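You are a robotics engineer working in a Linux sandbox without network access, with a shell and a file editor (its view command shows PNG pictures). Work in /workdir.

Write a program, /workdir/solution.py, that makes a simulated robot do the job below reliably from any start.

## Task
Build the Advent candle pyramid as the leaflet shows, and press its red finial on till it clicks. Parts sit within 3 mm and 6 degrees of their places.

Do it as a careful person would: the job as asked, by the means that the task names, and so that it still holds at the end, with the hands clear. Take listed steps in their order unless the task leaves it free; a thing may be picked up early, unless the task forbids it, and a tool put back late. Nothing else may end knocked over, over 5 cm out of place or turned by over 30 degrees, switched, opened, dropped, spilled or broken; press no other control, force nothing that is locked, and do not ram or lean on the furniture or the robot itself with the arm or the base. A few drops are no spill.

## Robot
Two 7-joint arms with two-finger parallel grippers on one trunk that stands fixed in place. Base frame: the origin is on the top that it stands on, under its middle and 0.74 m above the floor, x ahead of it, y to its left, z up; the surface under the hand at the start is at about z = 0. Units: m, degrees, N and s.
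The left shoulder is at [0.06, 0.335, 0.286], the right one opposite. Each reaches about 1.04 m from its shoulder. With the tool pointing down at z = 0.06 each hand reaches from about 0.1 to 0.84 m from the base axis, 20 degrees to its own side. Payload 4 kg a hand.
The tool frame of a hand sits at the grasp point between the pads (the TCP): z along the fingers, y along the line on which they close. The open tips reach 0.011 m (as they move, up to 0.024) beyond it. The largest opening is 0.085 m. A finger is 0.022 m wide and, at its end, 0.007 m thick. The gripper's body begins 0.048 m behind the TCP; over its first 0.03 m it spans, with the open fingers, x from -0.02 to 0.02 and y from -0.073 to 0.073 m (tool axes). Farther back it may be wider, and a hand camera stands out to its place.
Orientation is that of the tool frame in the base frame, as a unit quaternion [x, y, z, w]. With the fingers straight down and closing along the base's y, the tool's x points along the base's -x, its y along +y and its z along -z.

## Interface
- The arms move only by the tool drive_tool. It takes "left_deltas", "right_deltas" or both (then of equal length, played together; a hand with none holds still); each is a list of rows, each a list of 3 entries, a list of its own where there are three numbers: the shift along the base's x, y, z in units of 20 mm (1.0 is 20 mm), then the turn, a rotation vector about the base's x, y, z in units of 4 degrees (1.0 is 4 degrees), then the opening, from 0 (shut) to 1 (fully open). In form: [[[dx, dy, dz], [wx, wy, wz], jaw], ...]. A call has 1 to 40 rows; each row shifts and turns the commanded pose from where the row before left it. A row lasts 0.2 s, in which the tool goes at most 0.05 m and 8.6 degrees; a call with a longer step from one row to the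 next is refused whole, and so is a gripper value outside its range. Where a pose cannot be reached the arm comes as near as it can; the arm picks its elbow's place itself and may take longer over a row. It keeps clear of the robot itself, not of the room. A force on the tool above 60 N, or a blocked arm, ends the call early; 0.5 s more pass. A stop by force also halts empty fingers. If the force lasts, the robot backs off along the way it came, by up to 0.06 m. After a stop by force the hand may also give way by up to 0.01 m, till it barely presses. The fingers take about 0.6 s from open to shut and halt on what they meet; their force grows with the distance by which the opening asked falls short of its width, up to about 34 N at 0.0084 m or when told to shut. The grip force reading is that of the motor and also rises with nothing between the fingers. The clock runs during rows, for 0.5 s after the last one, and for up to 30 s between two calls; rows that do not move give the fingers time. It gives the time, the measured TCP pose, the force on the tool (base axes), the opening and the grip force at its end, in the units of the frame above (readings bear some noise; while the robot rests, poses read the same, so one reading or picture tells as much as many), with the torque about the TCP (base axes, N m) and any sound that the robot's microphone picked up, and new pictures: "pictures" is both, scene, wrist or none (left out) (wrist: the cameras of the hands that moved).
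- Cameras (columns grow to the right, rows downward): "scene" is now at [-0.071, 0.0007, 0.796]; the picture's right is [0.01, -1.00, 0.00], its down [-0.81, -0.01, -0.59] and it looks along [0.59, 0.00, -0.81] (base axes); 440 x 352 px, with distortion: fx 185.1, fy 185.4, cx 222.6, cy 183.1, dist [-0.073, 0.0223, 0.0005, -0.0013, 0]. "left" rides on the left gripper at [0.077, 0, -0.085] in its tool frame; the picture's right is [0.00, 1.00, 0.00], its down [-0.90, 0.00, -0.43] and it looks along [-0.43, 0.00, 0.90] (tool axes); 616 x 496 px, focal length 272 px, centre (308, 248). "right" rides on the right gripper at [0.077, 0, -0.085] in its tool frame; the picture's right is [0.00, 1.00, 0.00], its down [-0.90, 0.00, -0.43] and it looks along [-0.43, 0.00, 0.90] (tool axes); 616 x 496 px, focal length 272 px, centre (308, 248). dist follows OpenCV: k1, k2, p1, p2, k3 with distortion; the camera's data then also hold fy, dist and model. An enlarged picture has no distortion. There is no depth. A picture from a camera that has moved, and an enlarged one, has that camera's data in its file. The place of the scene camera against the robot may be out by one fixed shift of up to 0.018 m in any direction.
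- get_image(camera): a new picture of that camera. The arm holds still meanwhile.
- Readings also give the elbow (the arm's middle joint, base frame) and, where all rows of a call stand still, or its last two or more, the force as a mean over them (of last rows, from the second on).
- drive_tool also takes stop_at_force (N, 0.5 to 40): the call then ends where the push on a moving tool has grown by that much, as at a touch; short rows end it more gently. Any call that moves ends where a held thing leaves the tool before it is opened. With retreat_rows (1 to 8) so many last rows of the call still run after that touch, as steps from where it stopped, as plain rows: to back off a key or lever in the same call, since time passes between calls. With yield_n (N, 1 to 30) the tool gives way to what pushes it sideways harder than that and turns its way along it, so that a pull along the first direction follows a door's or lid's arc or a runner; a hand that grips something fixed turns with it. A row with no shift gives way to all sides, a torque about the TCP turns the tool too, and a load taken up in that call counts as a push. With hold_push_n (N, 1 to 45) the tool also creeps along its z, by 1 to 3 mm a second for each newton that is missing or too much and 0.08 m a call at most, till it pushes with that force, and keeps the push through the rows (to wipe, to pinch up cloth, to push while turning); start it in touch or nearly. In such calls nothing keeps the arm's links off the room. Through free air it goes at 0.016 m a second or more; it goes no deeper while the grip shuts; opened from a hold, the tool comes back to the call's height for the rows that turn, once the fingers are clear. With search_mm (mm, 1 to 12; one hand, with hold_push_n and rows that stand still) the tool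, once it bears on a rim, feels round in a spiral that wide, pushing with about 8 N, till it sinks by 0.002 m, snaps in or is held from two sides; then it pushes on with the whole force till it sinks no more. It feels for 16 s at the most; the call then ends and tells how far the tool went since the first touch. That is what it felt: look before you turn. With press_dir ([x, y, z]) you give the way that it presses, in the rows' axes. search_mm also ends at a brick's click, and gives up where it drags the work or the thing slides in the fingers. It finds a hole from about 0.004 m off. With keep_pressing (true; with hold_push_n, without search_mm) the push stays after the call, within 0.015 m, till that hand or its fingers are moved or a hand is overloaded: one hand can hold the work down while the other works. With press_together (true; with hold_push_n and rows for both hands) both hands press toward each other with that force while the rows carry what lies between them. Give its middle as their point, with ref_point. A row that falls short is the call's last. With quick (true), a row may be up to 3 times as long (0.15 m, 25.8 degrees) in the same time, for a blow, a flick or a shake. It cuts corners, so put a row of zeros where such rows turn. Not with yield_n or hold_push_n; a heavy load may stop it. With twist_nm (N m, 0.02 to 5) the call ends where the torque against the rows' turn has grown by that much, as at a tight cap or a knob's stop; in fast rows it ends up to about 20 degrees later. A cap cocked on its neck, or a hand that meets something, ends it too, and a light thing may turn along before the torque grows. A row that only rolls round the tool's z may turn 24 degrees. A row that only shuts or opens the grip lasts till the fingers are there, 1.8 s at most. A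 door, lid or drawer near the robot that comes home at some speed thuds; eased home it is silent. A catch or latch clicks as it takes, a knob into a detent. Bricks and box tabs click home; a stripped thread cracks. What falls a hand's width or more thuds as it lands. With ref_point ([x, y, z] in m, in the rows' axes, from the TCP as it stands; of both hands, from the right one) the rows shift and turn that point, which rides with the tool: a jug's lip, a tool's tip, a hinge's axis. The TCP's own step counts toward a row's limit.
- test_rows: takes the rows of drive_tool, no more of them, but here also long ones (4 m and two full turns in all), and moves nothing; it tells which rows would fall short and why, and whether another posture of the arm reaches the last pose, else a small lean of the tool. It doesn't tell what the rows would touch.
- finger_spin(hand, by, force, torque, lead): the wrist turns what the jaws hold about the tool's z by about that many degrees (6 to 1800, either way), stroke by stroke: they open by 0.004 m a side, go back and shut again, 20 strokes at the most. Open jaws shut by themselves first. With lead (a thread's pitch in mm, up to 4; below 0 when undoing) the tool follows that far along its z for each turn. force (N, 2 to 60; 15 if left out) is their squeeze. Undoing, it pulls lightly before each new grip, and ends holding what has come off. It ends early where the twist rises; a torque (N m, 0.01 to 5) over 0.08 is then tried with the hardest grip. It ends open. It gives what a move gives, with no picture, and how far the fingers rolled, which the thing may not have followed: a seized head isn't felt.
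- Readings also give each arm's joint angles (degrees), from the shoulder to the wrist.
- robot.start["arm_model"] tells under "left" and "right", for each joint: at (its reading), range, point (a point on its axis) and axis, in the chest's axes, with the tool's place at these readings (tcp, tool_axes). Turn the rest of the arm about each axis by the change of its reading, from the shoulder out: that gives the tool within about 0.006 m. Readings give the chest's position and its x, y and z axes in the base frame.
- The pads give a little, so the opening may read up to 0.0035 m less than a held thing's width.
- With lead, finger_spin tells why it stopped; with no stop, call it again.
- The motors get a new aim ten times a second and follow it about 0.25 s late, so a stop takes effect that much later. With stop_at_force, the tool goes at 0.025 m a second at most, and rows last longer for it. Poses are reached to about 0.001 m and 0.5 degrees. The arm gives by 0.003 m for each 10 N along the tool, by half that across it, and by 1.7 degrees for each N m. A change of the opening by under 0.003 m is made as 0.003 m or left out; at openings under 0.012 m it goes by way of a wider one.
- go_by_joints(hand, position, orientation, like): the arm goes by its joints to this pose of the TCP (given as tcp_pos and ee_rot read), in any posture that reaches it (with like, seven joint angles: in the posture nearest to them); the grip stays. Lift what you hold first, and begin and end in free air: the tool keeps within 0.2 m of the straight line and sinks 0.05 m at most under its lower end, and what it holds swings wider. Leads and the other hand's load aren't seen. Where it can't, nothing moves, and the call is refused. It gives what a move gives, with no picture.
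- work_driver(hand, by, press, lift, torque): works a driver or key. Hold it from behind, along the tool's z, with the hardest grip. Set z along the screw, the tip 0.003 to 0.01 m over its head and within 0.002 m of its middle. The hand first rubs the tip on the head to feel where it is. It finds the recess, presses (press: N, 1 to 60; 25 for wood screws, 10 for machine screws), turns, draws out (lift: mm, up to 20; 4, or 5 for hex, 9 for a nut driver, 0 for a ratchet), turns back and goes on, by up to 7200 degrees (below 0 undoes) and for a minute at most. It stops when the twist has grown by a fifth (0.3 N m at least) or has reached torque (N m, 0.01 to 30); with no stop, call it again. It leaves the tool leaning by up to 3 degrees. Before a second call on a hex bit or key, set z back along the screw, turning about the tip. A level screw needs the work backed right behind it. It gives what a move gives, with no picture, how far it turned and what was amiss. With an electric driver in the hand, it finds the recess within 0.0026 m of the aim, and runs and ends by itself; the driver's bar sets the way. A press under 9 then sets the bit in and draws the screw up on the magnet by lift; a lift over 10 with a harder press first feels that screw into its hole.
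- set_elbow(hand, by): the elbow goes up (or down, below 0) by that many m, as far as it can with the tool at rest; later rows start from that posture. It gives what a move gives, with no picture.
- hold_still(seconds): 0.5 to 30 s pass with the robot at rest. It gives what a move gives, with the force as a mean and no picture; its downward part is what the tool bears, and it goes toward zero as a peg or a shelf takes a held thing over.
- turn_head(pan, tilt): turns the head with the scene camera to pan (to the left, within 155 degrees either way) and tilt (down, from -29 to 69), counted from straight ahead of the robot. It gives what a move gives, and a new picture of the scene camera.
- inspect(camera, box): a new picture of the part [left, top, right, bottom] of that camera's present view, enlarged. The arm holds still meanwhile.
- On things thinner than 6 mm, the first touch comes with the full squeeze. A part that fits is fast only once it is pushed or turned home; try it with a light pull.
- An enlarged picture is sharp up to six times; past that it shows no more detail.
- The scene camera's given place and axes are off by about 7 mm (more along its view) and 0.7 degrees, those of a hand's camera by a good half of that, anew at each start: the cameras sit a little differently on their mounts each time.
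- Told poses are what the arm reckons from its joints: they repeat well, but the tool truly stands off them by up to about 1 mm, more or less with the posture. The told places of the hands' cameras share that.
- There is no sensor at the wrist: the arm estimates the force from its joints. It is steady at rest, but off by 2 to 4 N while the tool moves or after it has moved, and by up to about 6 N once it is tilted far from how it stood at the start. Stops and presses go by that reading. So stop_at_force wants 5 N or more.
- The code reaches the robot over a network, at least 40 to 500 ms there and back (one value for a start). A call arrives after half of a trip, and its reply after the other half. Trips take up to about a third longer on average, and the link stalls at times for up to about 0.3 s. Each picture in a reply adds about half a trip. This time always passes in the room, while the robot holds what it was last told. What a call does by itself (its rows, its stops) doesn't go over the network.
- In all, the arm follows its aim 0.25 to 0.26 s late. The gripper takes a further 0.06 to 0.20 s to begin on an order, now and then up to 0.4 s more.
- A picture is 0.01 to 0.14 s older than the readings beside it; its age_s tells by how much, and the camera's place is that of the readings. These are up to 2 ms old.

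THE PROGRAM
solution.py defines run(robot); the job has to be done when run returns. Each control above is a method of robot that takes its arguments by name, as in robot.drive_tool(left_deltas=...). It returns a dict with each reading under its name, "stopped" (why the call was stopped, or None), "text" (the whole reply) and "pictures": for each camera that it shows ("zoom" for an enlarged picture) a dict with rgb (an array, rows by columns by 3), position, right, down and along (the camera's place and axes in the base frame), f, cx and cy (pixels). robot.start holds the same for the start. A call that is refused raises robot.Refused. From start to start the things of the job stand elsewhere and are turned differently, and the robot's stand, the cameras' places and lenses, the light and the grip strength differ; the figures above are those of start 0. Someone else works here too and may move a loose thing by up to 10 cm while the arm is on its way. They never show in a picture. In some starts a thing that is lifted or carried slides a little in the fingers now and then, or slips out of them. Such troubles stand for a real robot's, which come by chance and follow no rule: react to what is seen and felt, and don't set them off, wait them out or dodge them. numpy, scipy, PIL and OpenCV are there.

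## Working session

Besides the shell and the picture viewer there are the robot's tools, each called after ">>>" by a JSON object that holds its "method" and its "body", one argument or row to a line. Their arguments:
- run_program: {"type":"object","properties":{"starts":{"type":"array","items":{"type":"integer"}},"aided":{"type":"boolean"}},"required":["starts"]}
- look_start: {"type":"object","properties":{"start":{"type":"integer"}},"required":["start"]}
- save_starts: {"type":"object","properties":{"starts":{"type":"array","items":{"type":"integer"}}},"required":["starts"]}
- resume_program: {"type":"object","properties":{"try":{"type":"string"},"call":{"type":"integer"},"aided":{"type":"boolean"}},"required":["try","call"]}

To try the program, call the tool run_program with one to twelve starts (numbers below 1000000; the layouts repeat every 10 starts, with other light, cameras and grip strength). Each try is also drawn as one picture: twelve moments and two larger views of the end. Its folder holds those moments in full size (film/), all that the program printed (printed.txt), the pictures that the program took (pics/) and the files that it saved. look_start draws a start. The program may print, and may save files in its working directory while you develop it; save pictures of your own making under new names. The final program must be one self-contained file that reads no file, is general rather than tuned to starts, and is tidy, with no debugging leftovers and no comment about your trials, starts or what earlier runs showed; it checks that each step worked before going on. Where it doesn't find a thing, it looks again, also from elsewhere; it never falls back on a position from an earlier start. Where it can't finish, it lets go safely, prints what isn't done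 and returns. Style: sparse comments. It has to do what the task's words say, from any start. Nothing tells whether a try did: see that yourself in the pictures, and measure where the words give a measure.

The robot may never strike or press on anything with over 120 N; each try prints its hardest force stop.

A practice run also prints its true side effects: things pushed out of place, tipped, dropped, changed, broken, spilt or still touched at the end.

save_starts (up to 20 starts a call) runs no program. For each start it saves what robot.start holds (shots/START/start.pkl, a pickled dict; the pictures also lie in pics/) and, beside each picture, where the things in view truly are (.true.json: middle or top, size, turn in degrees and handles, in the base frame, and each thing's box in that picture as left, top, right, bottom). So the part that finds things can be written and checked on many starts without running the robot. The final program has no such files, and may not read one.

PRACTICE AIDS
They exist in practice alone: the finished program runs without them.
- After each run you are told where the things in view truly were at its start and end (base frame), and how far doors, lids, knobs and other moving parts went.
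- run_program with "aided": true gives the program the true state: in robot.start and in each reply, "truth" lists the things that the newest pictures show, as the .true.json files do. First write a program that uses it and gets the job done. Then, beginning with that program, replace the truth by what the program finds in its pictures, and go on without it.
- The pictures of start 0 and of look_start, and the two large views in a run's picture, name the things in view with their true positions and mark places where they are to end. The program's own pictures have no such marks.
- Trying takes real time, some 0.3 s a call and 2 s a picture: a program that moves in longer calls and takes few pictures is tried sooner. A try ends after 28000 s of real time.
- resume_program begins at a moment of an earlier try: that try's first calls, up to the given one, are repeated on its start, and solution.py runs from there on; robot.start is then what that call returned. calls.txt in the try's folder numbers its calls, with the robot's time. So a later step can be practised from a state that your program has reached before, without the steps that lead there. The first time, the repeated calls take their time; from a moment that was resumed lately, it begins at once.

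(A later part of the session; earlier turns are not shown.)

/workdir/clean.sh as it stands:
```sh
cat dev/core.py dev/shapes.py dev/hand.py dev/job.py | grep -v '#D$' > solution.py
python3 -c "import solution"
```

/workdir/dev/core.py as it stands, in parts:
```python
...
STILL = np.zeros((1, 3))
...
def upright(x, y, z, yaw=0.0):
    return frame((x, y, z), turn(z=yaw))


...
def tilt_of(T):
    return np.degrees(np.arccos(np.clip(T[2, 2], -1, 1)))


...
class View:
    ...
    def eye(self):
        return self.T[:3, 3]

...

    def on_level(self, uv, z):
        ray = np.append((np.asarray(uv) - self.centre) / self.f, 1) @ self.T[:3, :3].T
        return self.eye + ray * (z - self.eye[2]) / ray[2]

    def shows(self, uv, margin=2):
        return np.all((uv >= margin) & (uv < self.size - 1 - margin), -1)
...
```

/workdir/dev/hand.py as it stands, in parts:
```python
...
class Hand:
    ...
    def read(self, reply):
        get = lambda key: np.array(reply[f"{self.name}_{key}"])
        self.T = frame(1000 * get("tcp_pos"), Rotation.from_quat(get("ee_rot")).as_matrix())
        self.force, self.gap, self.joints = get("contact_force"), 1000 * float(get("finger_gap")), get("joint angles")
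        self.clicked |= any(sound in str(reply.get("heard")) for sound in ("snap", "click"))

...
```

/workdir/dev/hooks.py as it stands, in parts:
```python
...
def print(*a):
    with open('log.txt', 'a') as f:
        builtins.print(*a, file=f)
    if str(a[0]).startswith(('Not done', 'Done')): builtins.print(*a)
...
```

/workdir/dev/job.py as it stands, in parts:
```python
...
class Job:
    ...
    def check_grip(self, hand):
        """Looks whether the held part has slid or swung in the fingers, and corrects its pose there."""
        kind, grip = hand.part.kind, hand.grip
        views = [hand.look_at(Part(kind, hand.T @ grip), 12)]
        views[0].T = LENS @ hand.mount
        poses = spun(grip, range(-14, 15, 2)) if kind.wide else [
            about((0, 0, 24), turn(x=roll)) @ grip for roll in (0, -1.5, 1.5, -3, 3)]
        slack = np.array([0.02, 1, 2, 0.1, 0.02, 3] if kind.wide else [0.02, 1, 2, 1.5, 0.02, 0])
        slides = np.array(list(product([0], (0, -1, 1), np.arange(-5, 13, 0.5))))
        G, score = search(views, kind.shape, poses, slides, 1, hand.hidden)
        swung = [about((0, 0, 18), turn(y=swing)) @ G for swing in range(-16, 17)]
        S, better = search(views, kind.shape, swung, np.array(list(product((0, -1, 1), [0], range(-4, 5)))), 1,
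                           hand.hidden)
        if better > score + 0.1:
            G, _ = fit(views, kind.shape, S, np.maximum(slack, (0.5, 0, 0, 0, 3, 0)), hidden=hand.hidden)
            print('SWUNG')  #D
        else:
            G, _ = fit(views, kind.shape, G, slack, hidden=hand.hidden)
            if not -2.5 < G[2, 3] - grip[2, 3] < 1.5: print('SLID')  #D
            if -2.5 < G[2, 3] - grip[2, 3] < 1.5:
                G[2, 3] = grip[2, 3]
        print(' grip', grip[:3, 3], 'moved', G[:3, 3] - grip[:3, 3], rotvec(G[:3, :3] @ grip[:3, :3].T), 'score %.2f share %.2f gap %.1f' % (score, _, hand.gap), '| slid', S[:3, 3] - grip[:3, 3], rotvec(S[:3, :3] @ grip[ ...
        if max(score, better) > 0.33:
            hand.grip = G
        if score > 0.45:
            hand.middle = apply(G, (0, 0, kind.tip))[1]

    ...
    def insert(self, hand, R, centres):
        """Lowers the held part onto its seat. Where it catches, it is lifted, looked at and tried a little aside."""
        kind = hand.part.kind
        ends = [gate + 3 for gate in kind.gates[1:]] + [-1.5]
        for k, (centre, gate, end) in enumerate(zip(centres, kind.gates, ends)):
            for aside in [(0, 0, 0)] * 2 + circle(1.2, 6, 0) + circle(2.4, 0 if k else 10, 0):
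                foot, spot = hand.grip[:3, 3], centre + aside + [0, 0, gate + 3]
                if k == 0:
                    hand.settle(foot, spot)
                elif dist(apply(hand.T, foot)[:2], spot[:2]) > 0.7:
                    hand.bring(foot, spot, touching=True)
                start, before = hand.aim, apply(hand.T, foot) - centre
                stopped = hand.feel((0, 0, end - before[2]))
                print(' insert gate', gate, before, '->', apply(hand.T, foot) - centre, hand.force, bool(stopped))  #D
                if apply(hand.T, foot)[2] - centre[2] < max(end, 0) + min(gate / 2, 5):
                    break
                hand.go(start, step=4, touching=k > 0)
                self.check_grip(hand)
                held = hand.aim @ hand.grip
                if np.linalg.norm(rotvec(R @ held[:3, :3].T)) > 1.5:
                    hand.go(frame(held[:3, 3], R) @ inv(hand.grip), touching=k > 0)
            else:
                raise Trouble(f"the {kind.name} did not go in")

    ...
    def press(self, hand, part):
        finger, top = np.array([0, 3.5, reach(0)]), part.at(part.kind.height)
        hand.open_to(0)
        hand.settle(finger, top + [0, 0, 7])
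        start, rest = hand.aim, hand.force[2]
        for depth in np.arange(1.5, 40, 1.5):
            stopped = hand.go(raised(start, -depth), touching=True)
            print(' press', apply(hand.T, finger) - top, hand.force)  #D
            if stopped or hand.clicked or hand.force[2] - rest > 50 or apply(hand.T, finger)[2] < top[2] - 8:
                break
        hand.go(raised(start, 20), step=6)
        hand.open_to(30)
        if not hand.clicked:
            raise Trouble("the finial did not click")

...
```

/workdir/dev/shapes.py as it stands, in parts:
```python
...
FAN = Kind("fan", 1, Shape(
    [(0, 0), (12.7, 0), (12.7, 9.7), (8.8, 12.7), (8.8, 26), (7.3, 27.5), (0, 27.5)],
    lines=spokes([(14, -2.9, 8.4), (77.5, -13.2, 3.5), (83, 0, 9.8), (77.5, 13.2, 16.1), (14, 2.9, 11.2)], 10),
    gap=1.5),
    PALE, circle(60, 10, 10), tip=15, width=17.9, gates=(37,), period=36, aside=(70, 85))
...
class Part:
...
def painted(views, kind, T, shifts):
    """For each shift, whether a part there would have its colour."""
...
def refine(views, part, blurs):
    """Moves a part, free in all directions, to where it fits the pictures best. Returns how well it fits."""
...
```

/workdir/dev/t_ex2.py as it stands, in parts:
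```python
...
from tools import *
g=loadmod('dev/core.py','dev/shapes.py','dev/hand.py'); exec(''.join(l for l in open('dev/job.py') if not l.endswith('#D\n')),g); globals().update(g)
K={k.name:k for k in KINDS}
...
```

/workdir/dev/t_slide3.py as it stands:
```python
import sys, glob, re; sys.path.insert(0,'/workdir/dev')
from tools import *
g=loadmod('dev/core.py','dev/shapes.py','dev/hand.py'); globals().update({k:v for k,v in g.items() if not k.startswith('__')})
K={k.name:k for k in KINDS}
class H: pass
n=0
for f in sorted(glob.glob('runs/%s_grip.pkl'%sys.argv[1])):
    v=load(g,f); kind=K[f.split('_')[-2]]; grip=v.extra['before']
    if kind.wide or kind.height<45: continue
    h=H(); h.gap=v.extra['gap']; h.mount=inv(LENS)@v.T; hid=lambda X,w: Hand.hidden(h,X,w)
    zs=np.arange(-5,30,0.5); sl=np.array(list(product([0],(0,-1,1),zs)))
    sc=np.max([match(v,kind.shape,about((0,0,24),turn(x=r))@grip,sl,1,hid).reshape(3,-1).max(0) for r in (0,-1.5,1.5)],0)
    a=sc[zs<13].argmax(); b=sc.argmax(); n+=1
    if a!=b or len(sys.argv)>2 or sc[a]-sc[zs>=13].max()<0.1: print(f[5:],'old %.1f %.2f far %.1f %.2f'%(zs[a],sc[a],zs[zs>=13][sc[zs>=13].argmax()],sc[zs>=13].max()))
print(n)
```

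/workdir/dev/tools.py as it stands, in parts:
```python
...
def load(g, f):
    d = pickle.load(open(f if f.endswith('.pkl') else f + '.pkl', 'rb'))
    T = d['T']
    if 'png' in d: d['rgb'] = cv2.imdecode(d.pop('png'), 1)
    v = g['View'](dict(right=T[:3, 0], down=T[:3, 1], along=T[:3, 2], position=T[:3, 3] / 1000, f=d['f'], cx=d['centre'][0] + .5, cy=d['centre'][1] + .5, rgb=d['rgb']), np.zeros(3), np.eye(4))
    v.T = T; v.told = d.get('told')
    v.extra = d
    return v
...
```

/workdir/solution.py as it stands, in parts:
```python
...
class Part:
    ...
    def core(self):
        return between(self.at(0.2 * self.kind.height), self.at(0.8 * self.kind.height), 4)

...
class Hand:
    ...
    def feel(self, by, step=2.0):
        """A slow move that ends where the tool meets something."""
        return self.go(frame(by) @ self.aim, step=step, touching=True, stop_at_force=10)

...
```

```bash
cd /workdir; python3 - <<'E'
def sub(f, a, b):
    s=open(f).read(); assert s.count(a)==1, (f, a, s.count(a)); open(f,'w').write(s.replace(a,b))
sub('dev/job.py', "np.arange(-5, 13, 0.5))))", "np.arange(-5, min(kind.height - kind.tip + 5, 30), 0.5))))")
E
sed -i 's/if kind.wide or kind.height<45: continue/if not (kind.wide or kind.height<45): continue/; s/zs=np.arange(-5,30,0.5)/zs=np.arange(-5,min(kind.height-kind.tip+5,30),0.5)/' dev/t_slide3.py
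(timeout 500 python3 dev/t_slide3.py '03[23]_start6[12][3-9]/*' | tail -12) &
cat > dev/t_fan.py <<'E'
import sys, glob, os, time; sys.path.insert(0,'/workdir/dev')
from t_ex2 import *
views=[load(g,'runs/033_start629/594_fan_examine%d'%k) for k in range(3)]
T0=views[0].extra['pose']; print(T0[:3,3],tilt_of(T0),T0[:3,2])
for blurs in ((3,2,1),(6,4,3,2,1),(10,6,4,2,1)):
    t=time.time(); p=Part(FAN,T0); r=refine(views,p,blurs); print(blurs,'%.2f'%r,p.T[:3,3],tilt_of(p.T),p.T[:3,2],'%.0fs'%(time.time()-t),painted(views,FAN,p.T,STILL))
    for spin in (12,24):
        p=Part(FAN,T0@upright(0,0,0,spin)); r=refine(views,p,blurs); print('   ',spin,'%.2f'%r,p.T[:3,3],tilt_of(p.T),p.T[:3,2])
E
timeout 500 python3 dev/t_fan.py; wait
```

```text
116
[501.38 -22.75 204.01] 146.57310117780528 [ 0.55 -0.04 -0.83]
(3, 2, 1) 0.23 [493.36 -19.6  212.24] 133.21562726009478 [ 0.7  -0.2  -0.68] 5s [ True]
    12 0.23 [493.33 -19.61 212.27] 133.1868598242383 [ 0.7  -0.2  -0.68]
    24 0.05 [493.11 -22.6  209.65] 140.40020049194626 [ 0.64 -0.04 -0.77]
(6, 4, 3, 2, 1) 0.23 [493.36 -19.61 212.23] 133.2179787718798 [ 0.7  -0.2  -0.68] 5s [ True]
    12 0.23 [493.33 -19.65 212.27] 133.20885053830023 [ 0.7  -0.2  -0.68]
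    24 0.05 [493.2  -22.46 210.1 ] 141.19084919354643 [ 0.63 -0.03 -0.78]
(10, 6, 4, 2, 1) 0.23 [493.34 -19.63 212.26] 133.20122382233185 [ 0.7  -0.2  -0.68] 9s [ True]
    12 0.23 [493.34 -19.62 212.26] 133.1926157275611 [ 0.7  -0.2  -0.68]
    24 0.23 [493.36 -19.61 212.23] 133.22657368735392 [ 0.7  -0.2  -0.68]
```

```bash
cd /workdir; sh clean.sh; awk 'length>120' solution.py; grep -n "#D\|keep(\|_n\[\|pickle\|open(" solution.py; python3 - <<'E'
import ast,collections
src=open('solution.py').read(); t=ast.parse(src)
names=collections.Counter(n.id for n in ast.walk(t) if isinstance(n,ast.Name) and isinstance(n.ctx,ast.Load))
attrs=collections.Counter(n.attr for n in ast.walk(t) if isinstance(n,ast.Attribute) and isinstance(n.ctx,ast.Load))
for n in ast.walk(t):
    if isinstance(n,(ast.FunctionDef,ast.ClassDef)) and not names[n.name] and not attrs[n.name]: print('unused def',n.name)
    if isinstance(n,(ast.Import,ast.ImportFrom)):
        for a in n.names:
            if not names[a.asname or a.name]: print('unused import',a.name)
    if isinstance(n,ast.Attribute) and isinstance(n.ctx,ast.Store) and not attrs[n.attr]: print('unused attr',n.attr)
    if isinstance(n,ast.FunctionDef):
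        st={x.id for x in ast.walk(n) if isinstance(x,ast.Name) and isinstance(x.ctx,ast.Store)}|{a.arg for a in n.args.args}
        ld={x.id for x in ast.walk(n) if isinstance(x,ast.Name) and isinstance(x.ctx,ast.Load)}
        if st-ld-{'_','self'}: print(n.name,'unused',st-ld-{'_','self'})
for n in t.body:
    if isinstance(n,ast.Assign):
        for x in ast.walk(n):
            if isinstance(x,ast.Name) and isinstance(x.ctx,ast.Store) and not names[x.id]: print('unused const',x.id)
E
wc -l solution.py; grep -n "print(" solution.py
```

```text
unused def __init__
unused def on_level
unused def __init__
unused def __init__
unused def __init__
unused def __init__
insert unused {'stopped'}
1632 solution.py
1564:                    print(f"A {part.kind.name} has been knocked out of its seat.")
1610:                print("Trouble:", trouble)
1621:                print("Trouble:", trouble)
1628:        print("Done: the pyramid stands and its finial has clicked.")
1630:        print(f"Not done, as {impasse}. Still to be set:", ", ".join(s.kind.name for s in job.open_seats()))
```

```bash
cd /workdir; python3 - <<'E'
def sub(f, a, b):
    s=open(f).read(); assert s.count(a)==1, (f, a, s.count(a)); open(f,'w').write(s.replace(a,b))
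sub('dev/core.py', """    def on_level(self, uv, z):
        ray = np.append((np.asarray(uv) - self.centre) / self.f, 1) @ self.T[:3, :3].T
        return self.eye + ray * (z - self.eye[2]) / ray[2]

""", "")
sub('dev/job.py', "                stopped = hand.feel((0, 0, end - before[2]))\n", "                hand.feel((0, 0, end - before[2]))\n")
sub('dev/job.py', "hand.force, bool(stopped))  #D", "hand.force)  #D")
E
sh clean.sh; cp solution.py dev/clean_v3h.py; cp dev/job.py dev/job_v3h.py; sed -n '/def align/,/def lead_back/p;/def seek/,/def retrieve/p' solution.py
```

```text
    def seek(self, part):
        """Finds a part that has fallen. It may have dropped straight into its seat, or back onto its tray."""
        kind, goals = part.kind, {seat: self.goal(seat) for seat in self.seats if seat.kind is part.kind}
        own = max(round(T[2, 3]) for T in goals.values())
        levels = {0, 18, own} | ({150, 172} if kind is FINIAL else set())
        poses = [T for z in levels for T in standing(kind, z)] + resting(kind, levels, kind.lies)
        if kind.height > 60:
            poses += leaning(own) + leaning(kind.stock)
        below = [T for T in (*goals.values(), part.home) if T is not None and dist(T[:2, 3], part.T[:2, 3]) < 15]
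        expected, part.state = [Part(kind, T) for T in ([part.T] if part.state == "fallen" else below)], "lost"
        for guess in chain(expected, self.suspects(part, poses)):
            if found := self.examine(guess, poses):
                break
        else:
            raise Impasse(f"the fallen {kind.name} is nowhere to be seen")
        part.T, part.state = found.T, "fallen"
        for seat, goal in goals.items():
            off = np.abs([part.at(z) - apply(goal, (0, 0, z)) for z in (0, kind.height)])
            if not seat.part and np.all(off < (4, 4, 5 if kind is FINIAL else 2.5)):
                part.T, part.state, seat.part = upright(*part.T[:2, 3], goal[2, 3], yaw_of(part.T)), "seated", part

    def retrieve(self, part):
    def align(self, hand, seat):
        """Checks that a part stands in its seat, and turns it the way that the leaflet shows."""
        part, kind, yaw = seat.part, seat.kind, hand.yaw(hand.aim)
        for allowed in np.arange(2, 6, 0.25):
            if seat.on is self.turntable:
                self.find_turn(hand)
            view = self.check_seat(hand, seat, yaw)
            if not view:
                raise Trouble(f"the {kind.name} has not stayed in its seat")
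            if kind is SINGER:
                face = facing(view, part.T)
                if face is None or abs(bearing(apply(inv(face), view.eye))) > 42:
                    yaw = hand.next_yaw() if face is None else hand.yaw_facing(face)
                    continue
                part.T = face
            spin = wrap(yaw_of(self.goal(seat)) - yaw_of(part.T), kind.period) if kind.period else 0.0
            if abs(spin) < allowed:
                return
            by = about(part.T[:3, 3], turn(z=np.clip(spin, -120, 120)))
            self.twist(hand, part, by)
            part.T, yaw = by @ part.T, hand.yaw(hand.aim)
        raise Trouble(f"the {kind.name} does not face the right way")

    def lead_back(self):
```

>>> {"method": "run_program", "body": {
  "starts": [700,701,702,703,704,705,706,707,708,709,710,711]
}}

```text
start 700: the program ran to its end; ended at 687 s after 549 calls; force stops 0; side effects: none; picture: runs/034_start700/film.png
truly, at the start (base frame, m): pyramid base middle [0.544, -0.033, 0.01], turned 76.0 degrees; pyramid turntable middle [0.45, -0.333, 0.026], turned 89.0 degrees; carol singer middle [0.594, -0.389, 0.037], turned 89.0 degrees; carol singer middle [0.595, -0.337, 0.037], turned 89.0 degrees; carol singer middle [0.597, -0.285, 0.037], turned 89.0 degrees; turned pillar middle [0.359, -0.383, 0.076], turned 89.0 degrees; brass candle holder middle [0.539, -0.387, 0.02], turned 89.0 degrees; turned pillar middle [0.36, -0.331, 0.076], turned 89.0 degrees; brass candle holder middle [0.54, -0.335, 0.02], turned 89.0 degrees; turned pillar middle [0.362, -0.279, 0.076], turned 89.0 degrees; brass candle holder middle [0.542, -0.283, 0.02], turned 89.0 degrees; turned pillar middle [0.363, -0.227, 0.076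], turned 89.0 degrees; brass candle holder middle [0.543, -0.231, 0.02], turned 89.0 degrees; pyramid shaft middle [0.453, -0.229, 0.085], turned 89.0 degrees; red pyramid candle middle [0.35, 0.21, 0.038], turned 90.0 degrees; red pyramid candle middle [0.405, 0.21, 0.038], turned 90.0 degrees
truly, at the end (base frame, m): pyramid base middle [0.544, -0.033, 0.01], turned 76.0 degrees; pyramid turntable middle [0.544, -0.033, 0.03], turned 77.0 degrees; carol singer middle [0.522, -0.056, 0.052], turned -43.0 degrees; carol singer middle [0.535, -0.002, 0.052], turned -163.0 degrees; carol singer middle [0.575, -0.04, 0.052], turned 77.0 degrees; turned pillar middle [0.527, -0.099, 0.08], turned 89.0 degrees; brass candle holder middle [0.475, -0.075, 0.024], turned 89.0 degrees; turned pillar middle [0.478, -0.016, 0.08], turned 45.0 degrees; brass candle holder middle [0.585, -0.101, 0.024], turned 79.0 degrees; turned pillar middle [0.61, -0.05, 0.08], turned 44.0 degrees; brass candle holder middle [0.502, 0.036, 0.024], turned 90.0 degrees; turned pillar middle [0.56, 0.033, 0.08], turned 44.0 degrees; brass candle holder middle [0.613, 0.008, 0.024], turned 135.0 degrees; pyramid shaft middle [0.544, -0.033, 0.12], turned 91.0 degrees; red pyramid candle middle [0.585, -0.101, 0.058], turned 90.0 degrees; red pyramid candle middle [0.476, -0.075, 0.058], turned 91.0 degrees
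Done: the pyramid stands and its finial has clicked.

start 701: the program ran to its end; ended at 693 s after 540 calls; force stops 0; side effects: none; picture: runs/034_start701/film.png
truly, at the start (base frame, m): pyramid base middle [0.556, -0.053, 0.01], turned 96.0 degrees; pyramid turntable middle [0.445, -0.336, 0.026], turned 90.0 degrees; carol singer middle [0.59, -0.388, 0.037], turned 90.0 degrees; carol singer middle [0.59, -0.336, 0.037], turned 90.0 degrees; carol singer middle [0.59, -0.284, 0.037], turned 90.0 degrees; turned pillar middle [0.355, -0.388, 0.076], turned 90.0 degrees; brass candle holder middle [0.535, -0.388, 0.02], turned 90.0 degrees; turned pillar middle [0.355, -0.336, 0.076], turned 90.0 degrees; brass candle holder middle [0.535, -0.336, 0.02], turned 90.0 degrees; turned pillar middle [0.355, -0.284, 0.076], turned 90.0 degrees; brass candle holder middle [0.535, -0.284, 0.02], turned 90.0 degrees; turned pillar middle [0.355, -0.232, 0.076], turned 90.0 degrees; brass candle holder middle [0.535, -0.232, 0.02], turned 90.0 degrees; pyramid shaft middle [0.445, -0.232, 0.085], turned 90.0 degrees; red pyramid candle middle [0.353, 0.199, 0.038], turned 93.0 degrees; red pyramid candle middle [0.408, 0.202, 0.038], turned 93.0 degrees
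truly, at the end (base frame, m): pyramid base middle [0.556, -0.053, 0.01], turned 96.0 degrees; pyramid turntable middle [0.556, -0.052, 0.03], turned 96.0 degrees; carol singer middle [0.544, -0.082, 0.052], turned -23.0 degrees; carol singer middle [0.538, -0.027, 0.052], turned -143.0 degrees; turned pillar middle [0.564, -0.12, 0.08], turned 96.0 degrees; brass candle holder middle [0.506, -0.115, 0.024], turned 96.0 degrees; turned pillar middle [0.489, -0.059, 0.08], turned 141.0 degrees; brass candle holder middle [0.494, -0.002, 0.024], turned 96.0 degrees; turned pillar middle [0.549, 0.015, 0.08], turned 142.0 degrees; red pyramid candle middle [0.619, -0.103, 0.058], turned 99.0 degrees; red pyramid candle middle [0.507, -0.115, 0.058], turned 99.0 degrees; red pyramid candle middle [0.494, -0.002, 0.058], turned 99.0 degrees; red pyramid candle middle [0.607, 0.01, 0.058], turned 99.0 degrees; pyramid cross piece middle [0.557, -0.053, 0.145], turned 96.0 degrees; fan wheel middle [0.556, -0.053, 0.177], turned 97.0 degrees; red finial middle [0.556, -0.052, 0.205], turned 87.0 degrees
Done: the pyramid stands and its finial has clicked.

start 702: the program ran to its end; ended at 879 s after 543 calls; force stops 0; side effects: none; picture: runs/034_start702/film.png
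truly, at the start (base frame, m): pyramid base middle [0.55, -0.014, 0.01], turned 83.0 degrees; pyramid turntable middle [0.464, -0.332, 0.026], turned 91.0 degrees; carol singer middle [0.61, -0.382, 0.037], turned 91.0 degrees; carol singer middle [0.609, -0.33, 0.037], turned 91.0 degrees; carol singer middle [0.608, -0.278, 0.037], turned 91.0 degrees; turned pillar middle [0.375, -0.385, 0.076], turned 91.0 degrees; brass candle holder middle [0.555, -0.383, 0.02], turned 91.0 degrees; turned pillar middle [0.374, -0.333, 0.076], turned 91.0 degrees; brass candle holder middle [0.554, -0.331, 0.02], turned 91.0 degrees; turned pillar middle [0.373, -0.281, 0.076], turned 91.0 degrees; brass candle holder middle [0.553, -0.279, 0.02], turned 91.0 degrees; turned pillar middle [0.372, -0.229, 0.076], turned 91.0 degrees; brass candle holder middle [0.552, -0.227, 0.02], turned 91.0 degrees; pyramid shaft middle [0.462, -0.228, 0.085], turned 91.0 degrees; red pyramid candle middle [0.35, 0.21, 0.038], turned 90.0 degrees; red pyramid candle middle [0.405, 0.21, 0.038], turned 90.0 degrees
truly, at the end (base frame, m): pyramid base middle [0.55, -0.014, 0.01], turned 83.0 degrees; pyramid turntable middle [0.551, -0.014, 0.03], turned 83.0 degrees; carol singer middle [0.532, -0.039, 0.052], turned -38.0 degrees; carol singer middle [0.538, 0.015, 0.052], turned -156.0 degrees; carol singer middle [0.582, -0.018, 0.052], turned 84.0 degrees; turned pillar middle [0.542, -0.081, 0.08], turned 84.0 degrees; brass candle holder middle [0.487, -0.063, 0.024], turned 84.0 degrees; turned pillar middle [0.483, -0.005, 0.08], turned 39.0 degrees; brass candle holder middle [0.599, -0.077, 0.024], turned 84.0 degrees; turned pillar middle [0.618, -0.023, 0.08], turned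 129.0 degrees; brass candle holder middle [0.502, 0.049, 0.024], turned 39.0 degrees; turned pillar middle [0.559, 0.054, 0.08], turned 129.0 degrees; brass candle holder middle [0.613, 0.035, 0.024], turned 129.0 degrees; pyramid shaft middle [0.551, -0.013, 0.12], turned 84.0 degrees; red pyramid candle middle [0.6, -0.077, 0.058], turned 83.0 degrees; red pyramid candle middle [0.488, -0.063, 0.058], turned 83.0 degrees
Done: the pyramid stands and its finial has clicked.

start 703: the program ran to its end; ended at 901 s after 579 calls; force stops 0; side effects: none; picture: runs/034_start703/film.png
truly, at the start (base frame, m): pyramid base middle [0.519, -0.049, 0.01], turned 93.0 degrees; pyramid turntable middle [0.461, -0.346, 0.026], turned 86.0 degrees; carol singer middle [0.603, -0.407, 0.037], turned 86.0 degrees; carol singer middle [0.606, -0.355, 0.037], turned 86.0 degrees; carol singer middle [0.609, -0.303, 0.037], turned 86.0 degrees; turned pillar middle [0.368, -0.392, 0.076], turned 86.0 degrees; brass candle holder middle [0.548, -0.403, 0.02], turned 86.0 degrees; turned pillar middle [0.371, -0.34, 0.076], turned 86.0 degrees; brass candle holder middle [0.551, -0.352, 0.02], turned 86.0 degrees; turned pillar middle [0.375, -0.288, 0.076], turned 86.0 degrees; brass candle holder middle [0.554, -0.3, 0.02], turned 86.0 degrees; turned pillar middle [0.378, -0.237, 0.076], turned 86.0 degrees; brass candle holder middle [0.558, -0.248, 0.02], turned 86.0 degrees; pyramid shaft middle [0.468, -0.242, 0.085], turned 86.0 degrees; red pyramid candle middle [0.35, 0.2, 0.038], turned 91.0 degrees; red pyramid candle middle [0.405, 0.201, 0.038], turned 91.0 degrees
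truly, at the end (base frame, m): pyramid base middle [0.519, -0.049, 0.01], turned 93.0 degrees; pyramid turntable middle [0.519, -0.049, 0.03], turned 93.0 degrees; carol singer middle [0.505, -0.078, 0.052], turned -27.0 degrees; carol singer middle [0.502, -0.022, 0.052], turned -146.0 degrees; carol singer middle [0.551, -0.047, 0.052], turned 94.0 degrees; turned pillar middle [0.523, -0.117, 0.08], turned 89.0 degrees; brass candle holder middle [0.465, -0.109, 0.024], turned 90.0 degrees; turned pillar middle [0.451, -0.053, 0.08], turned 45.0 degrees; turned pillar middle [0.515, 0.019, 0.08], turned 45.0 degrees; brass candle holder middle [0.572, 0.011, 0.024], turned 136.0 degrees; pyramid shaft middle [0.519, -0.049, 0.12], turned 89.0 degrees; red pyramid candle middle [0.578, -0.102, 0.058], turned 95.0 degrees; red pyramid candle middle [0.465, -0.109, 0.058], turned 95.0 degrees; red pyramid candle middle [0.459, 0.003, 0.058], turned 95.0 degrees; red pyramid candle middle [0.572, 0.01, 0.058], turned 95.0 degrees; pyramid cross piece middle [0.519, -0.049, 0.145], turned 93.0 degrees
Done: the pyramid stands and its finial has clicked.

start 704: the program ran to its end; ended at 901 s after 639 calls; force stops 0; side effects: none; picture: runs/034_start704/film.png
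truly, at the start (base frame, m): pyramid base middle [0.506, -0.035, 0.01], turned 75.0 degrees; pyramid turntable middle [0.457, -0.336, 0.026], turned 92.0 degrees; carol singer middle [0.604, -0.383, 0.037], turned 92.0 degrees; carol singer middle [0.602, -0.331, 0.037], turned 92.0 degrees; carol singer middle [0.6, -0.279, 0.037], turned 92.0 degrees; turned pillar middle [0.369, -0.391, 0.076], turned 92.0 degrees; brass candle holder middle [0.549, -0.385, 0.02], turned 92.0 degrees; turned pillar middle [0.367, -0.339, 0.076], turned 92.0 degrees; brass candle holder middle [0.547, -0.333, 0.02], turned 92.0 degrees; turned pillar middle [0.365, -0.287, 0.076], turned 92.0 degrees; brass candle holder middle [0.545, -0.281, 0.02], turned 92.0 degrees; turned pillar middle [0.364, -0.235, 0.076], turned 92.0 degrees; brass candle holder middle [0.544, -0.229, 0.02], turned 92.0 degrees; pyramid shaft middle [0.454, -0.232, 0.085], turned 92.0 degrees; red pyramid candle middle [0.351, 0.197, 0.038], turned 93.0 degrees; red pyramid candle middle [0.406, 0.2, 0.038], turned 93.0 degrees
truly, at the end (base frame, m): pyramid base middle [0.506, -0.035, 0.01], turned 75.0 degrees; pyramid turntable middle [0.506, -0.035, 0.03], turned 75.0 degrees; carol singer middle [0.483, -0.058, 0.052], turned -44.0 degrees; carol singer middle [0.497, -0.004, 0.052], turned -163.0 degrees; carol singer middle [0.537, -0.043, 0.052], turned 76.0 degrees; turned pillar middle [0.489, -0.101, 0.08], turned 92.0 degrees; brass candle holder middle [0.436, -0.075, 0.024], turned 92.0 degrees; turned pillar middle [0.44, -0.018, 0.08], turned 137.0 degrees; turned pillar middle [0.523, 0.031, 0.08], turned -158.0 degrees; brass candle holder middle [0.575, 0.006, 0.024], turned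 137.0 degrees; pyramid shaft middle [0.506, -0.035, 0.12], turned 92.0 degrees; red pyramid candle middle [0.546, -0.104, 0.058], turned 94.0 degrees; red pyramid candle middle [0.436, -0.075, 0.058], turned 94.0 degrees; red pyramid candle middle [0.465, 0.035, 0.058], turned 94.0 degrees; red pyramid candle middle [0.575, 0.006, 0.058], turned 94.0 degrees; pyramid cross piece middle [0.506, -0.035, 0.145], turned 165.0 degrees
Trouble: the pillar slipped out of the fingers
Done: the pyramid stands and its finial has clicked.

start 705: the program ran to its end; ended at 782 s after 540 calls; force stops 0; side effects: none; picture: runs/034_start705/film.png
truly, at the start (base frame, m): pyramid base middle [0.525, -0.052, 0.01], turned 71.0 degrees; pyramid turntable middle [0.443, -0.336, 0.026], turned 89.0 degrees; carol singer middle [0.588, -0.39, 0.037], turned 89.0 degrees; carol singer middle [0.588, -0.338, 0.037], turned 89.0 degrees; carol singer middle [0.589, -0.286, 0.037], turned 89.0 degrees; turned pillar middle [0.353, -0.387, 0.076], turned 89.0 degrees; brass candle holder middle [0.533, -0.389, 0.02], turned 89.0 degrees; turned pillar middle [0.353, -0.335, 0.076], turned 89.0 degrees; brass candle holder middle [0.533, -0.337, 0.02], turned 89.0 degrees; turned pillar middle [0.354, -0.283, 0.076], turned 89.0 degrees; brass candle holder middle [0.534, -0.285, 0.02], turned 89.0 degrees; turned pillar middle [0.355, -0.231, 0.076], turned 89.0 degrees; brass candle holder middle [0.535, -0.233, 0.02], turned 89.0 degrees; pyramid shaft middle [0.445, -0.232, 0.085], turned 89.0 degrees; red pyramid candle middle [0.355, 0.198, 0.038], turned 95.0 degrees; red pyramid candle middle [0.41, 0.202, 0.038], turned 95.0 degrees
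truly, at the end (base frame, m): pyramid base middle [0.525, -0.052, 0.01], turned 71.0 degrees; pyramid turntable middle [0.525, -0.051, 0.03], turned 73.0 degrees; carol singer middle [0.502, -0.073, 0.052], turned -46.0 degrees; carol singer middle [0.556, -0.061, 0.052], turned 72.0 degrees; turned pillar middle [0.503, -0.116, 0.08], turned 86.0 degrees; brass candle holder middle [0.454, -0.087, 0.024], turned 86.0 degrees; turned pillar middle [0.461, -0.03, 0.08], turned 41.0 degrees; brass candle holder middle [0.561, -0.124, 0.024], turned 85.0 degrees; turned pillar middle [0.589, -0.073, 0.08], turned 41.0 degrees; brass candle holder middle [0.49, 0.02, 0.024], turned 86.0 degrees; turned pillar middle [0.547, 0.013, 0.08], turned 146.0 degrees; brass candle holder middle [0.597, -0.016, 0.024], turned 131.0 degrees; pyramid shaft middle [0.525, -0.051, 0.12], turned 88.0 degrees; red pyramid candle middle [0.561, -0.124, 0.058], turned 91.0 degrees; red pyramid candle middle [0.454, -0.087, 0.058], turned 91.0 degrees; red pyramid candle middle [0.49, 0.02, 0.058], turned 91.0 degrees
Done: the pyramid stands and its finial has clicked.

start 706: the program ran to its end; ended at 831 s after 554 calls; force stops 0; side effects: none; picture: runs/034_start706/film.png
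truly, at the start (base frame, m): pyramid base middle [0.534, -0.034, 0.01], turned 79.0 degrees; pyramid turntable middle [0.474, -0.33, 0.026], turned 89.0 degrees; carol singer middle [0.619, -0.383, 0.037], turned 89.0 degrees; carol singer middle [0.619, -0.331, 0.037], turned 89.0 degrees; carol singer middle [0.62, -0.279, 0.037], turned 89.0 degrees; turned pillar middle [0.384, -0.381, 0.076], turned 89.0 degrees; brass candle holder middle [0.564, -0.382, 0.02], turned 89.0 degrees; turned pillar middle [0.384, -0.329, 0.076], turned 89.0 degrees; brass candle holder middle [0.564, -0.33, 0.02], turned 89.0 degrees; turned pillar middle [0.385, -0.277, 0.076], turned 89.0 degrees; brass candle holder middle [0.565, -0.278, 0.02], turned 89.0 degrees; turned pillar middle [0.385, -0.225, 0.076], turned 89.0 degrees; brass candle holder middle [0.565, -0.226, 0.02], turned 89.0 degrees; pyramid shaft middle [0.475, -0.226, 0.085], turned 89.0 degrees; red pyramid candle middle [0.35, 0.21, 0.038], turned 90.0 degrees; red pyramid candle middle [0.405, 0.21, 0.038], turned 90.0 degrees
truly, at the end (base frame, m): pyramid base middle [0.534, -0.034, 0.01], turned 79.0 degrees; pyramid turntable middle [0.534, -0.034, 0.03], turned 78.0 degrees; carol singer middle [0.513, -0.057, 0.052], turned -42.0 degrees; carol singer middle [0.524, -0.003, 0.052], turned -161.0 degrees; carol singer middle [0.565, -0.04, 0.052], turned 78.0 degrees; turned pillar middle [0.522, -0.101, 0.08], turned 94.0 degrees; brass candle holder middle [0.468, -0.079, 0.024], turned 94.0 degrees; turned pillar middle [0.468, -0.021, 0.08], turned 50.0 degrees; brass candle holder middle [0.49, 0.032, 0.024], turned 85.0 degrees; turned pillar middle [0.547, 0.033, 0.08], turned 139.0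 degrees; brass candle holder middle [0.601, 0.011, 0.024], turned 139.0 degrees; pyramid shaft middle [0.535, -0.033, 0.12], turned 93.0 degrees; red pyramid candle middle [0.58, -0.1, 0.058], turned 104.0 degrees; red pyramid candle middle [0.468, -0.079, 0.058], turned 94.0 degrees; red pyramid candle middle [0.49, 0.032, 0.058], turned 90.0 degrees; red pyramid candle middle [0.601, 0.01, 0.058], turned 94.0 degrees
Done: the pyramid stands and its finial has clicked.

start 707: the program ran to its end; ended at 698 s after 526 calls; force stops 0; side effects: none; picture: runs/034_start707/film.png
truly, at the start (base frame, m): pyramid base middle [0.496, -0.018, 0.01], turned 99.0 degrees; pyramid turntable middle [0.454, -0.345, 0.026], turned 88.0 degrees; carol singer middle [0.597, -0.401, 0.037], turned 88.0 degrees; carol singer middle [0.599, -0.349, 0.037], turned 88.0 degrees; carol singer middle [0.601, -0.297, 0.037], turned 88.0 degrees; turned pillar middle [0.362, -0.394, 0.076], turned 88.0 degrees; brass candle holder middle [0.542, -0.4, 0.02], turned 88.0 degrees; turned pillar middle [0.364, -0.342, 0.076], turned 88.0 degrees; brass candle holder middle [0.544, -0.348, 0.02], turned 88.0 degrees; turned pillar middle [0.366, -0.29, 0.076], turned 88.0 degrees; brass candle holder middle [0.546, -0.296, 0.02], turned 88.0 degrees; turned pillar middle [0.367, -0.238, 0.076], turned 88.0 degrees; brass candle holder middle [0.547, -0.244, 0.02], turned 88.0 degrees; pyramid shaft middle [0.457, -0.241, 0.085], turned 88.0 degrees; red pyramid candle middle [0.35, 0.21, 0.038], turned 90.0 degrees; red pyramid candle middle [0.405, 0.21, 0.038], turned 90.0 degrees
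truly, at the end (base frame, m): pyramid base middle [0.496, -0.018, 0.01], turned 99.0 degrees; pyramid turntable middle [0.496, -0.018, 0.03], turned 99.0 degrees; carol singer middle [0.485, -0.048, 0.052], turned -22.0 degrees; carol singer middle [0.476, 0.007, 0.052], turned -142.0 degrees; carol singer middle [0.528, -0.013, 0.052], turned 99.0 degrees; turned pillar middle [0.507, -0.085, 0.08], turned 83.0 degrees; turned pillar middle [0.429, -0.03, 0.08], turned 38.0 degrees; brass candle holder middle [0.431, 0.029, 0.024], turned 83.0 degrees; turned pillar middle [0.485, 0.049, 0.08], turned 38.0 degrees; brass candle holder middle [0.543, 0.047, 0.024], turned 128.0 degrees; pyramid shaft middle [0.496, -0.018, 0.12], turned 83.0 degrees; red pyramid candle middle [0.561, -0.065, 0.058], turned 84.0 degrees; red pyramid candle middle [0.449, -0.083, 0.058], turned 84.0 degrees; red pyramid candle middle [0.432, 0.028, 0.058], turned 84.0 degrees; red pyramid candle middle [0.543, 0.047, 0.058], turned 84.0 degrees; pyramid cross piece middle [0.496, -0.019, 0.145], turned 9.0 degrees
Done: the pyramid stands and its finial has clicked.

start 708: the program ran to its end; ended at 995 s after 641 calls; force stops 0; side effects: none; picture: runs/034_start708/film.png
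truly, at the start (base frame, m): pyramid base middle [0.496, -0.029, 0.01], turned 65.0 degrees; pyramid turntable middle [0.453, -0.343, 0.026], turned 83.0 degrees; carol singer middle [0.591, -0.412, 0.037], turned 83.0 degrees; carol singer middle [0.597, -0.36, 0.037], turned 83.0 degrees; carol singer middle [0.603, -0.308, 0.037], turned 83.0 degrees; turned pillar middle [0.358, -0.384, 0.076], turned 83.0 degrees; brass candle holder middle [0.537, -0.405, 0.02], turned 83.0 degrees; turned pillar middle [0.364, -0.333, 0.076], turned 83.0 degrees; brass candle holder middle [0.543, -0.354, 0.02], turned 83.0 degrees; turned pillar middle [0.37, -0.281, 0.076], turned 83.0 degrees; brass candle holder middle [0.549, -0.302, 0.02], turned 83.0 degrees; turned pillar middle [0.376, -0.229, 0.076], turned 83.0 degrees; brass candle holder middle [0.555, -0.25, 0.02], turned 83.0 degrees; pyramid shaft middle [0.465, -0.24, 0.085], turned 83.0 degrees; red pyramid candle middle [0.35, 0.21, 0.038], turned 90.0 degrees; red pyramid candle middle [0.405, 0.21, 0.038], turned 90.0 degrees
truly, at the end (base frame, m): pyramid base middle [0.496, -0.029, 0.01], turned 65.0 degrees; pyramid turntable middle [0.496, -0.029, 0.03], turned 64.0 degrees; carol singer middle [0.469, -0.047, 0.052], turned -56.0 degrees; carol singer middle [0.525, -0.043, 0.052], turned 63.0 degrees; turned pillar middle [0.467, -0.09, 0.08], turned 88.0 degrees; brass candle holder middle [0.421, -0.056, 0.024], turned 83.0 degrees; turned pillar middle [0.435, 0.001, 0.08], turned 44.0 degrees; brass candle holder middle [0.523, -0.104, 0.024], turned 85.0 degrees; brass candle holder middle [0.47, 0.047, 0.024], turned 134.0 degrees; turned pillar middle [0.526, 0.032, 0.08], turned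 44.0 degrees; brass candle holder middle [0.572, -0.002, 0.024], turned 134.0 degrees; pyramid shaft middle [0.496, -0.029, 0.12], turned 87.0 degrees; red pyramid candle middle [0.523, -0.104, 0.058], turned 95.0 degrees; red pyramid candle middle [0.421, -0.056, 0.058], turned 95.0 degrees; red pyramid candle middle [0.469, 0.046, 0.058], turned 80.0 degrees; red pyramid candle middle [0.572, -0.002, 0.058], turned 84.0 degrees
Trouble: the singer slipped out of the fingers
Done: the pyramid stands and its finial has clicked.

start 709: the program ran to its end; ended at 1062 s after 628 calls; force stops 0; side effects: none; picture: runs/034_start709/film.png
truly, at the start (base frame, m): pyramid base middle [0.507, -0.025, 0.01], turned 81.0 degrees; pyramid turntable middle [0.445, -0.336, 0.026], turned 90.0 degrees; carol singer middle [0.59, -0.388, 0.037], turned 90.0 degrees; carol singer middle [0.59, -0.336, 0.037], turned 90.0 degrees; carol singer middle [0.59, -0.284, 0.037], turned 90.0 degrees; turned pillar middle [0.355, -0.388, 0.076], turned 90.0 degrees; brass candle holder middle [0.535, -0.388, 0.02], turned 90.0 degrees; turned pillar middle [0.355, -0.336, 0.076], turned 90.0 degrees; brass candle holder middle [0.535, -0.336, 0.02], turned 90.0 degrees; turned pillar middle [0.355, -0.284, 0.076], turned 90.0 degrees; brass candle holder middle [0.535, -0.284, 0.02], turned 90.0 degrees; turned pillar middle [0.355, -0.232, 0.076], turned 90.0 degrees; brass candle holder middle [0.535, -0.232, 0.02], turned 90.0 degrees; pyramid shaft middle [0.445, -0.232, 0.085], turned 90.0 degrees; red pyramid candle middle [0.35, 0.213, 0.038], turned 93.0 degrees; red pyramid candle middle [0.405, 0.215, 0.038], turned 93.0 degrees
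truly, at the end (base frame, m): pyramid base middle [0.507, -0.025, 0.01], turned 81.0 degrees; pyramid turntable middle [0.508, -0.025, 0.03], turned 81.0 degrees; carol singer middle [0.487, -0.05, 0.052], turned -39.0 degrees; carol singer middle [0.496, 0.004, 0.052], turned -158.0 degrees; carol singer middle [0.539, -0.031, 0.052], turned 81.0 degrees; turned pillar middle [0.496, -0.092, 0.08], turned 95.0 degrees; brass candle holder middle [0.442, -0.072, 0.024], turned 96.0 degrees; turned pillar middle [0.44, -0.014, 0.08], turned 141.0 degrees; brass candle holder middle [0.554, -0.09, 0.024], turned 97.0 degrees; turned pillar middle [0.575, -0.036, 0.08], turned 51.0 degrees; brass candle holder middle [0.46, 0.04, 0.024], turned 96.0 degrees; turned pillar middle [0.518, 0.042, 0.08], turned 51.0 degrees; brass candle holder middle [0.572, 0.022, 0.024], turned 141.0 degrees; pyramid shaft middle [0.508, -0.025, 0.12], turned 95.0 degrees; red pyramid candle middle [0.555, -0.091, 0.058], turned 99.0 degrees; red pyramid candle middle [0.442, -0.072, 0.058], turned 102.0 degrees
Trouble: the singer slipped out of the fingers
Done: the pyramid stands and its finial has clicked.

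start 710: the program ran to its end; ended at 716 s after 551 calls; force stops 0; side effects: none; picture: runs/034_start710/film.png
truly, at the start (base frame, m): pyramid base middle [0.544, -0.033, 0.01], turned 76.0 degrees; pyramid turntable middle [0.45, -0.333, 0.026], turned 89.0 degrees; carol singer middle [0.594, -0.389, 0.037], turned 89.0 degrees; carol singer middle [0.595, -0.337, 0.037], turned 89.0 degrees; carol singer middle [0.597, -0.285, 0.037], turned 89.0 degrees; turned pillar middle [0.359, -0.383, 0.076], turned 89.0 degrees; brass candle holder middle [0.539, -0.388, 0.02], turned 89.0 degrees; turned pillar middle [0.36, -0.331, 0.076], turned 89.0 degrees; brass candle holder middle [0.54, -0.336, 0.02], turned 89.0 degrees; turned pillar middle [0.362, -0.279, 0.076], turned 89.0 degrees; brass candle holder middle [0.542, -0.284, 0.02], turned 89.0 degrees; turned pillar middle [0.363, -0.227, 0.076], turned 89.0 degrees; brass candle holder middle [0.543, -0.232, 0.02], turned 89.0 degrees; pyramid shaft middle [0.453, -0.229, 0.085], turned 89.0 degrees; red pyramid candle middle [0.35, 0.21, 0.038], turned 90.0 degrees; red pyramid candle middle [0.405, 0.21, 0.038], turned 90.0 degrees
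truly, at the end (base frame, m): pyramid base middle [0.543, -0.033, 0.01], turned 76.0 degrees; pyramid turntable middle [0.544, -0.033, 0.03], turned 76.0 degrees; carol singer middle [0.522, -0.056, 0.052], turned -44.0 degrees; carol singer middle [0.535, -0.003, 0.052], turned -164.0 degrees; turned pillar middle [0.527, -0.099, 0.08], turned 89.0 degrees; brass candle holder middle [0.475, -0.074, 0.024], turned 90.0 degrees; turned pillar middle [0.477, -0.017, 0.08], turned 45.0 degrees; turned pillar middle [0.61, -0.049, 0.08], turned 45.0 degrees; brass candle holder middle [0.502, 0.036, 0.024], turned 90.0 degrees; turned pillar middle [0.56, 0.033, 0.08], turned 45.0 degrees; pyramid shaft middle [0.544, -0.033, 0.12], turned 89.0 degrees; red pyramid candle middle [0.476, -0.075, 0.058], turned 91.0 degrees; red pyramid candle middle [0.502, 0.036, 0.058], turned 91.0 degrees; pyramid cross piece middle [0.544, -0.033, 0.145], turned 166.0 degrees; fan wheel middle [0.543, -0.033, 0.177], turned 76.0 degrees; red finial middle [0.544, -0.033, 0.205], turned 94.0 degrees
Done: the pyramid stands and its finial has clicked.

start 711: the program ran to its end; ended at 881 s after 553 calls; force stops 0; side effects: none; picture: runs/034_start711/film.png
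truly, at the start (base frame, m): pyramid base middle [0.556, -0.052, 0.01], turned 96.0 degrees; pyramid turntable middle [0.445, -0.336, 0.026], turned 90.0 degrees; carol singer middle [0.59, -0.388, 0.037], turned 90.0 degrees; carol singer middle [0.59, -0.336, 0.037], turned 90.0 degrees; carol singer middle [0.59, -0.284, 0.037], turned 90.0 degrees; turned pillar middle [0.355, -0.388, 0.076], turned 90.0 degrees; brass candle holder middle [0.535, -0.388, 0.02], turned 90.0 degrees; turned pillar middle [0.355, -0.336, 0.076], turned 90.0 degrees; brass candle holder middle [0.535, -0.336, 0.02], turned 90.0 degrees; turned pillar middle [0.355, -0.284, 0.076], turned 90.0 degrees; brass candle holder middle [0.535, -0.284, 0.02], turned 90.0 degrees; turned pillar middle [0.355, -0.232, 0.076], turned 90.0 degrees; brass candle holder middle [0.535, -0.232, 0.02], turned 90.0 degrees; pyramid shaft middle [0.445, -0.232, 0.085], turned 90.0 degrees; red pyramid candle middle [0.353, 0.199, 0.038], turned 93.0 degrees; red pyramid candle middle [0.408, 0.202, 0.038], turned 93.0 degrees
truly, at the end (base frame, m): pyramid base middle [0.557, -0.052, 0.01], turned 96.0 degrees; pyramid turntable middle [0.557, -0.052, 0.03], turned 97.0 degrees; carol singer middle [0.544, -0.081, 0.052], turned -24.0 degrees; carol singer middle [0.538, -0.026, 0.052], turned -143.0 degrees; carol singer middle [0.588, -0.048, 0.052], turned 97.0 degrees; turned pillar middle [0.564, -0.12, 0.08], turned 96.0 degrees; brass candle holder middle [0.506, -0.115, 0.024], turned 96.0 degrees; turned pillar middle [0.489, -0.059, 0.08], turned 141.0 degrees; turned pillar middle [0.624, -0.045, 0.08], turned 141.0 degrees; brass candle holder middle [0.494, -0.002, 0.024],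 turned 96.0 degrees; turned pillar middle [0.549, 0.016, 0.08], turned 141.0 degrees; brass candle holder middle [0.607, 0.01, 0.024], turned 141.0 degrees; pyramid shaft middle [0.557, -0.052, 0.12], turned 97.0 degrees; red pyramid candle middle [0.619, -0.103, 0.058], turned 99.0 degrees; red pyramid candle middle [0.506, -0.115, 0.058], turned 100.0 degrees; red pyramid candle middle [0.494, -0.002, 0.058], turned 99.0 degrees
Done: the pyramid stands and its finial has clicked.
```

```bash
cd /workdir; cmp solution.py dev/clean_v3h.py && cmp solution.py runs/034_start700/solution.py && echo same; ls runs/034_start700 runs/034_start700/film; ls runs/034_start700/pics | tail -8; python3 -c "
from PIL import Image; print(Image.open('runs/034_start700/film.png').size)"; cat runs/034_start7*/printed.txt | sort | uniq -c
```

```text
same
runs/034_start700:
calls.txt
film
film.png
pics
printed.txt
solution.py

runs/034_start700/film:
00_0s.png
01_28s.png
02_63s.png
03_107s.png
04_136s.png
05_169s.png
06_222s.png
07_275s.png
08_348s.png
09_432s.png
10_563s.png
11_687s.png
562_zoom.json
562_zoom.png
563_zoom.json
563_zoom.png
573_zoom.json
573_zoom.png
592_zoom.json
592_zoom.png
(1280, 1000)
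     12 Done: the pyramid stands and its finial has clicked.
      1 Trouble: the pillar slipped out of the fingers
      2 Trouble: the singer slipped out of the fingers
```

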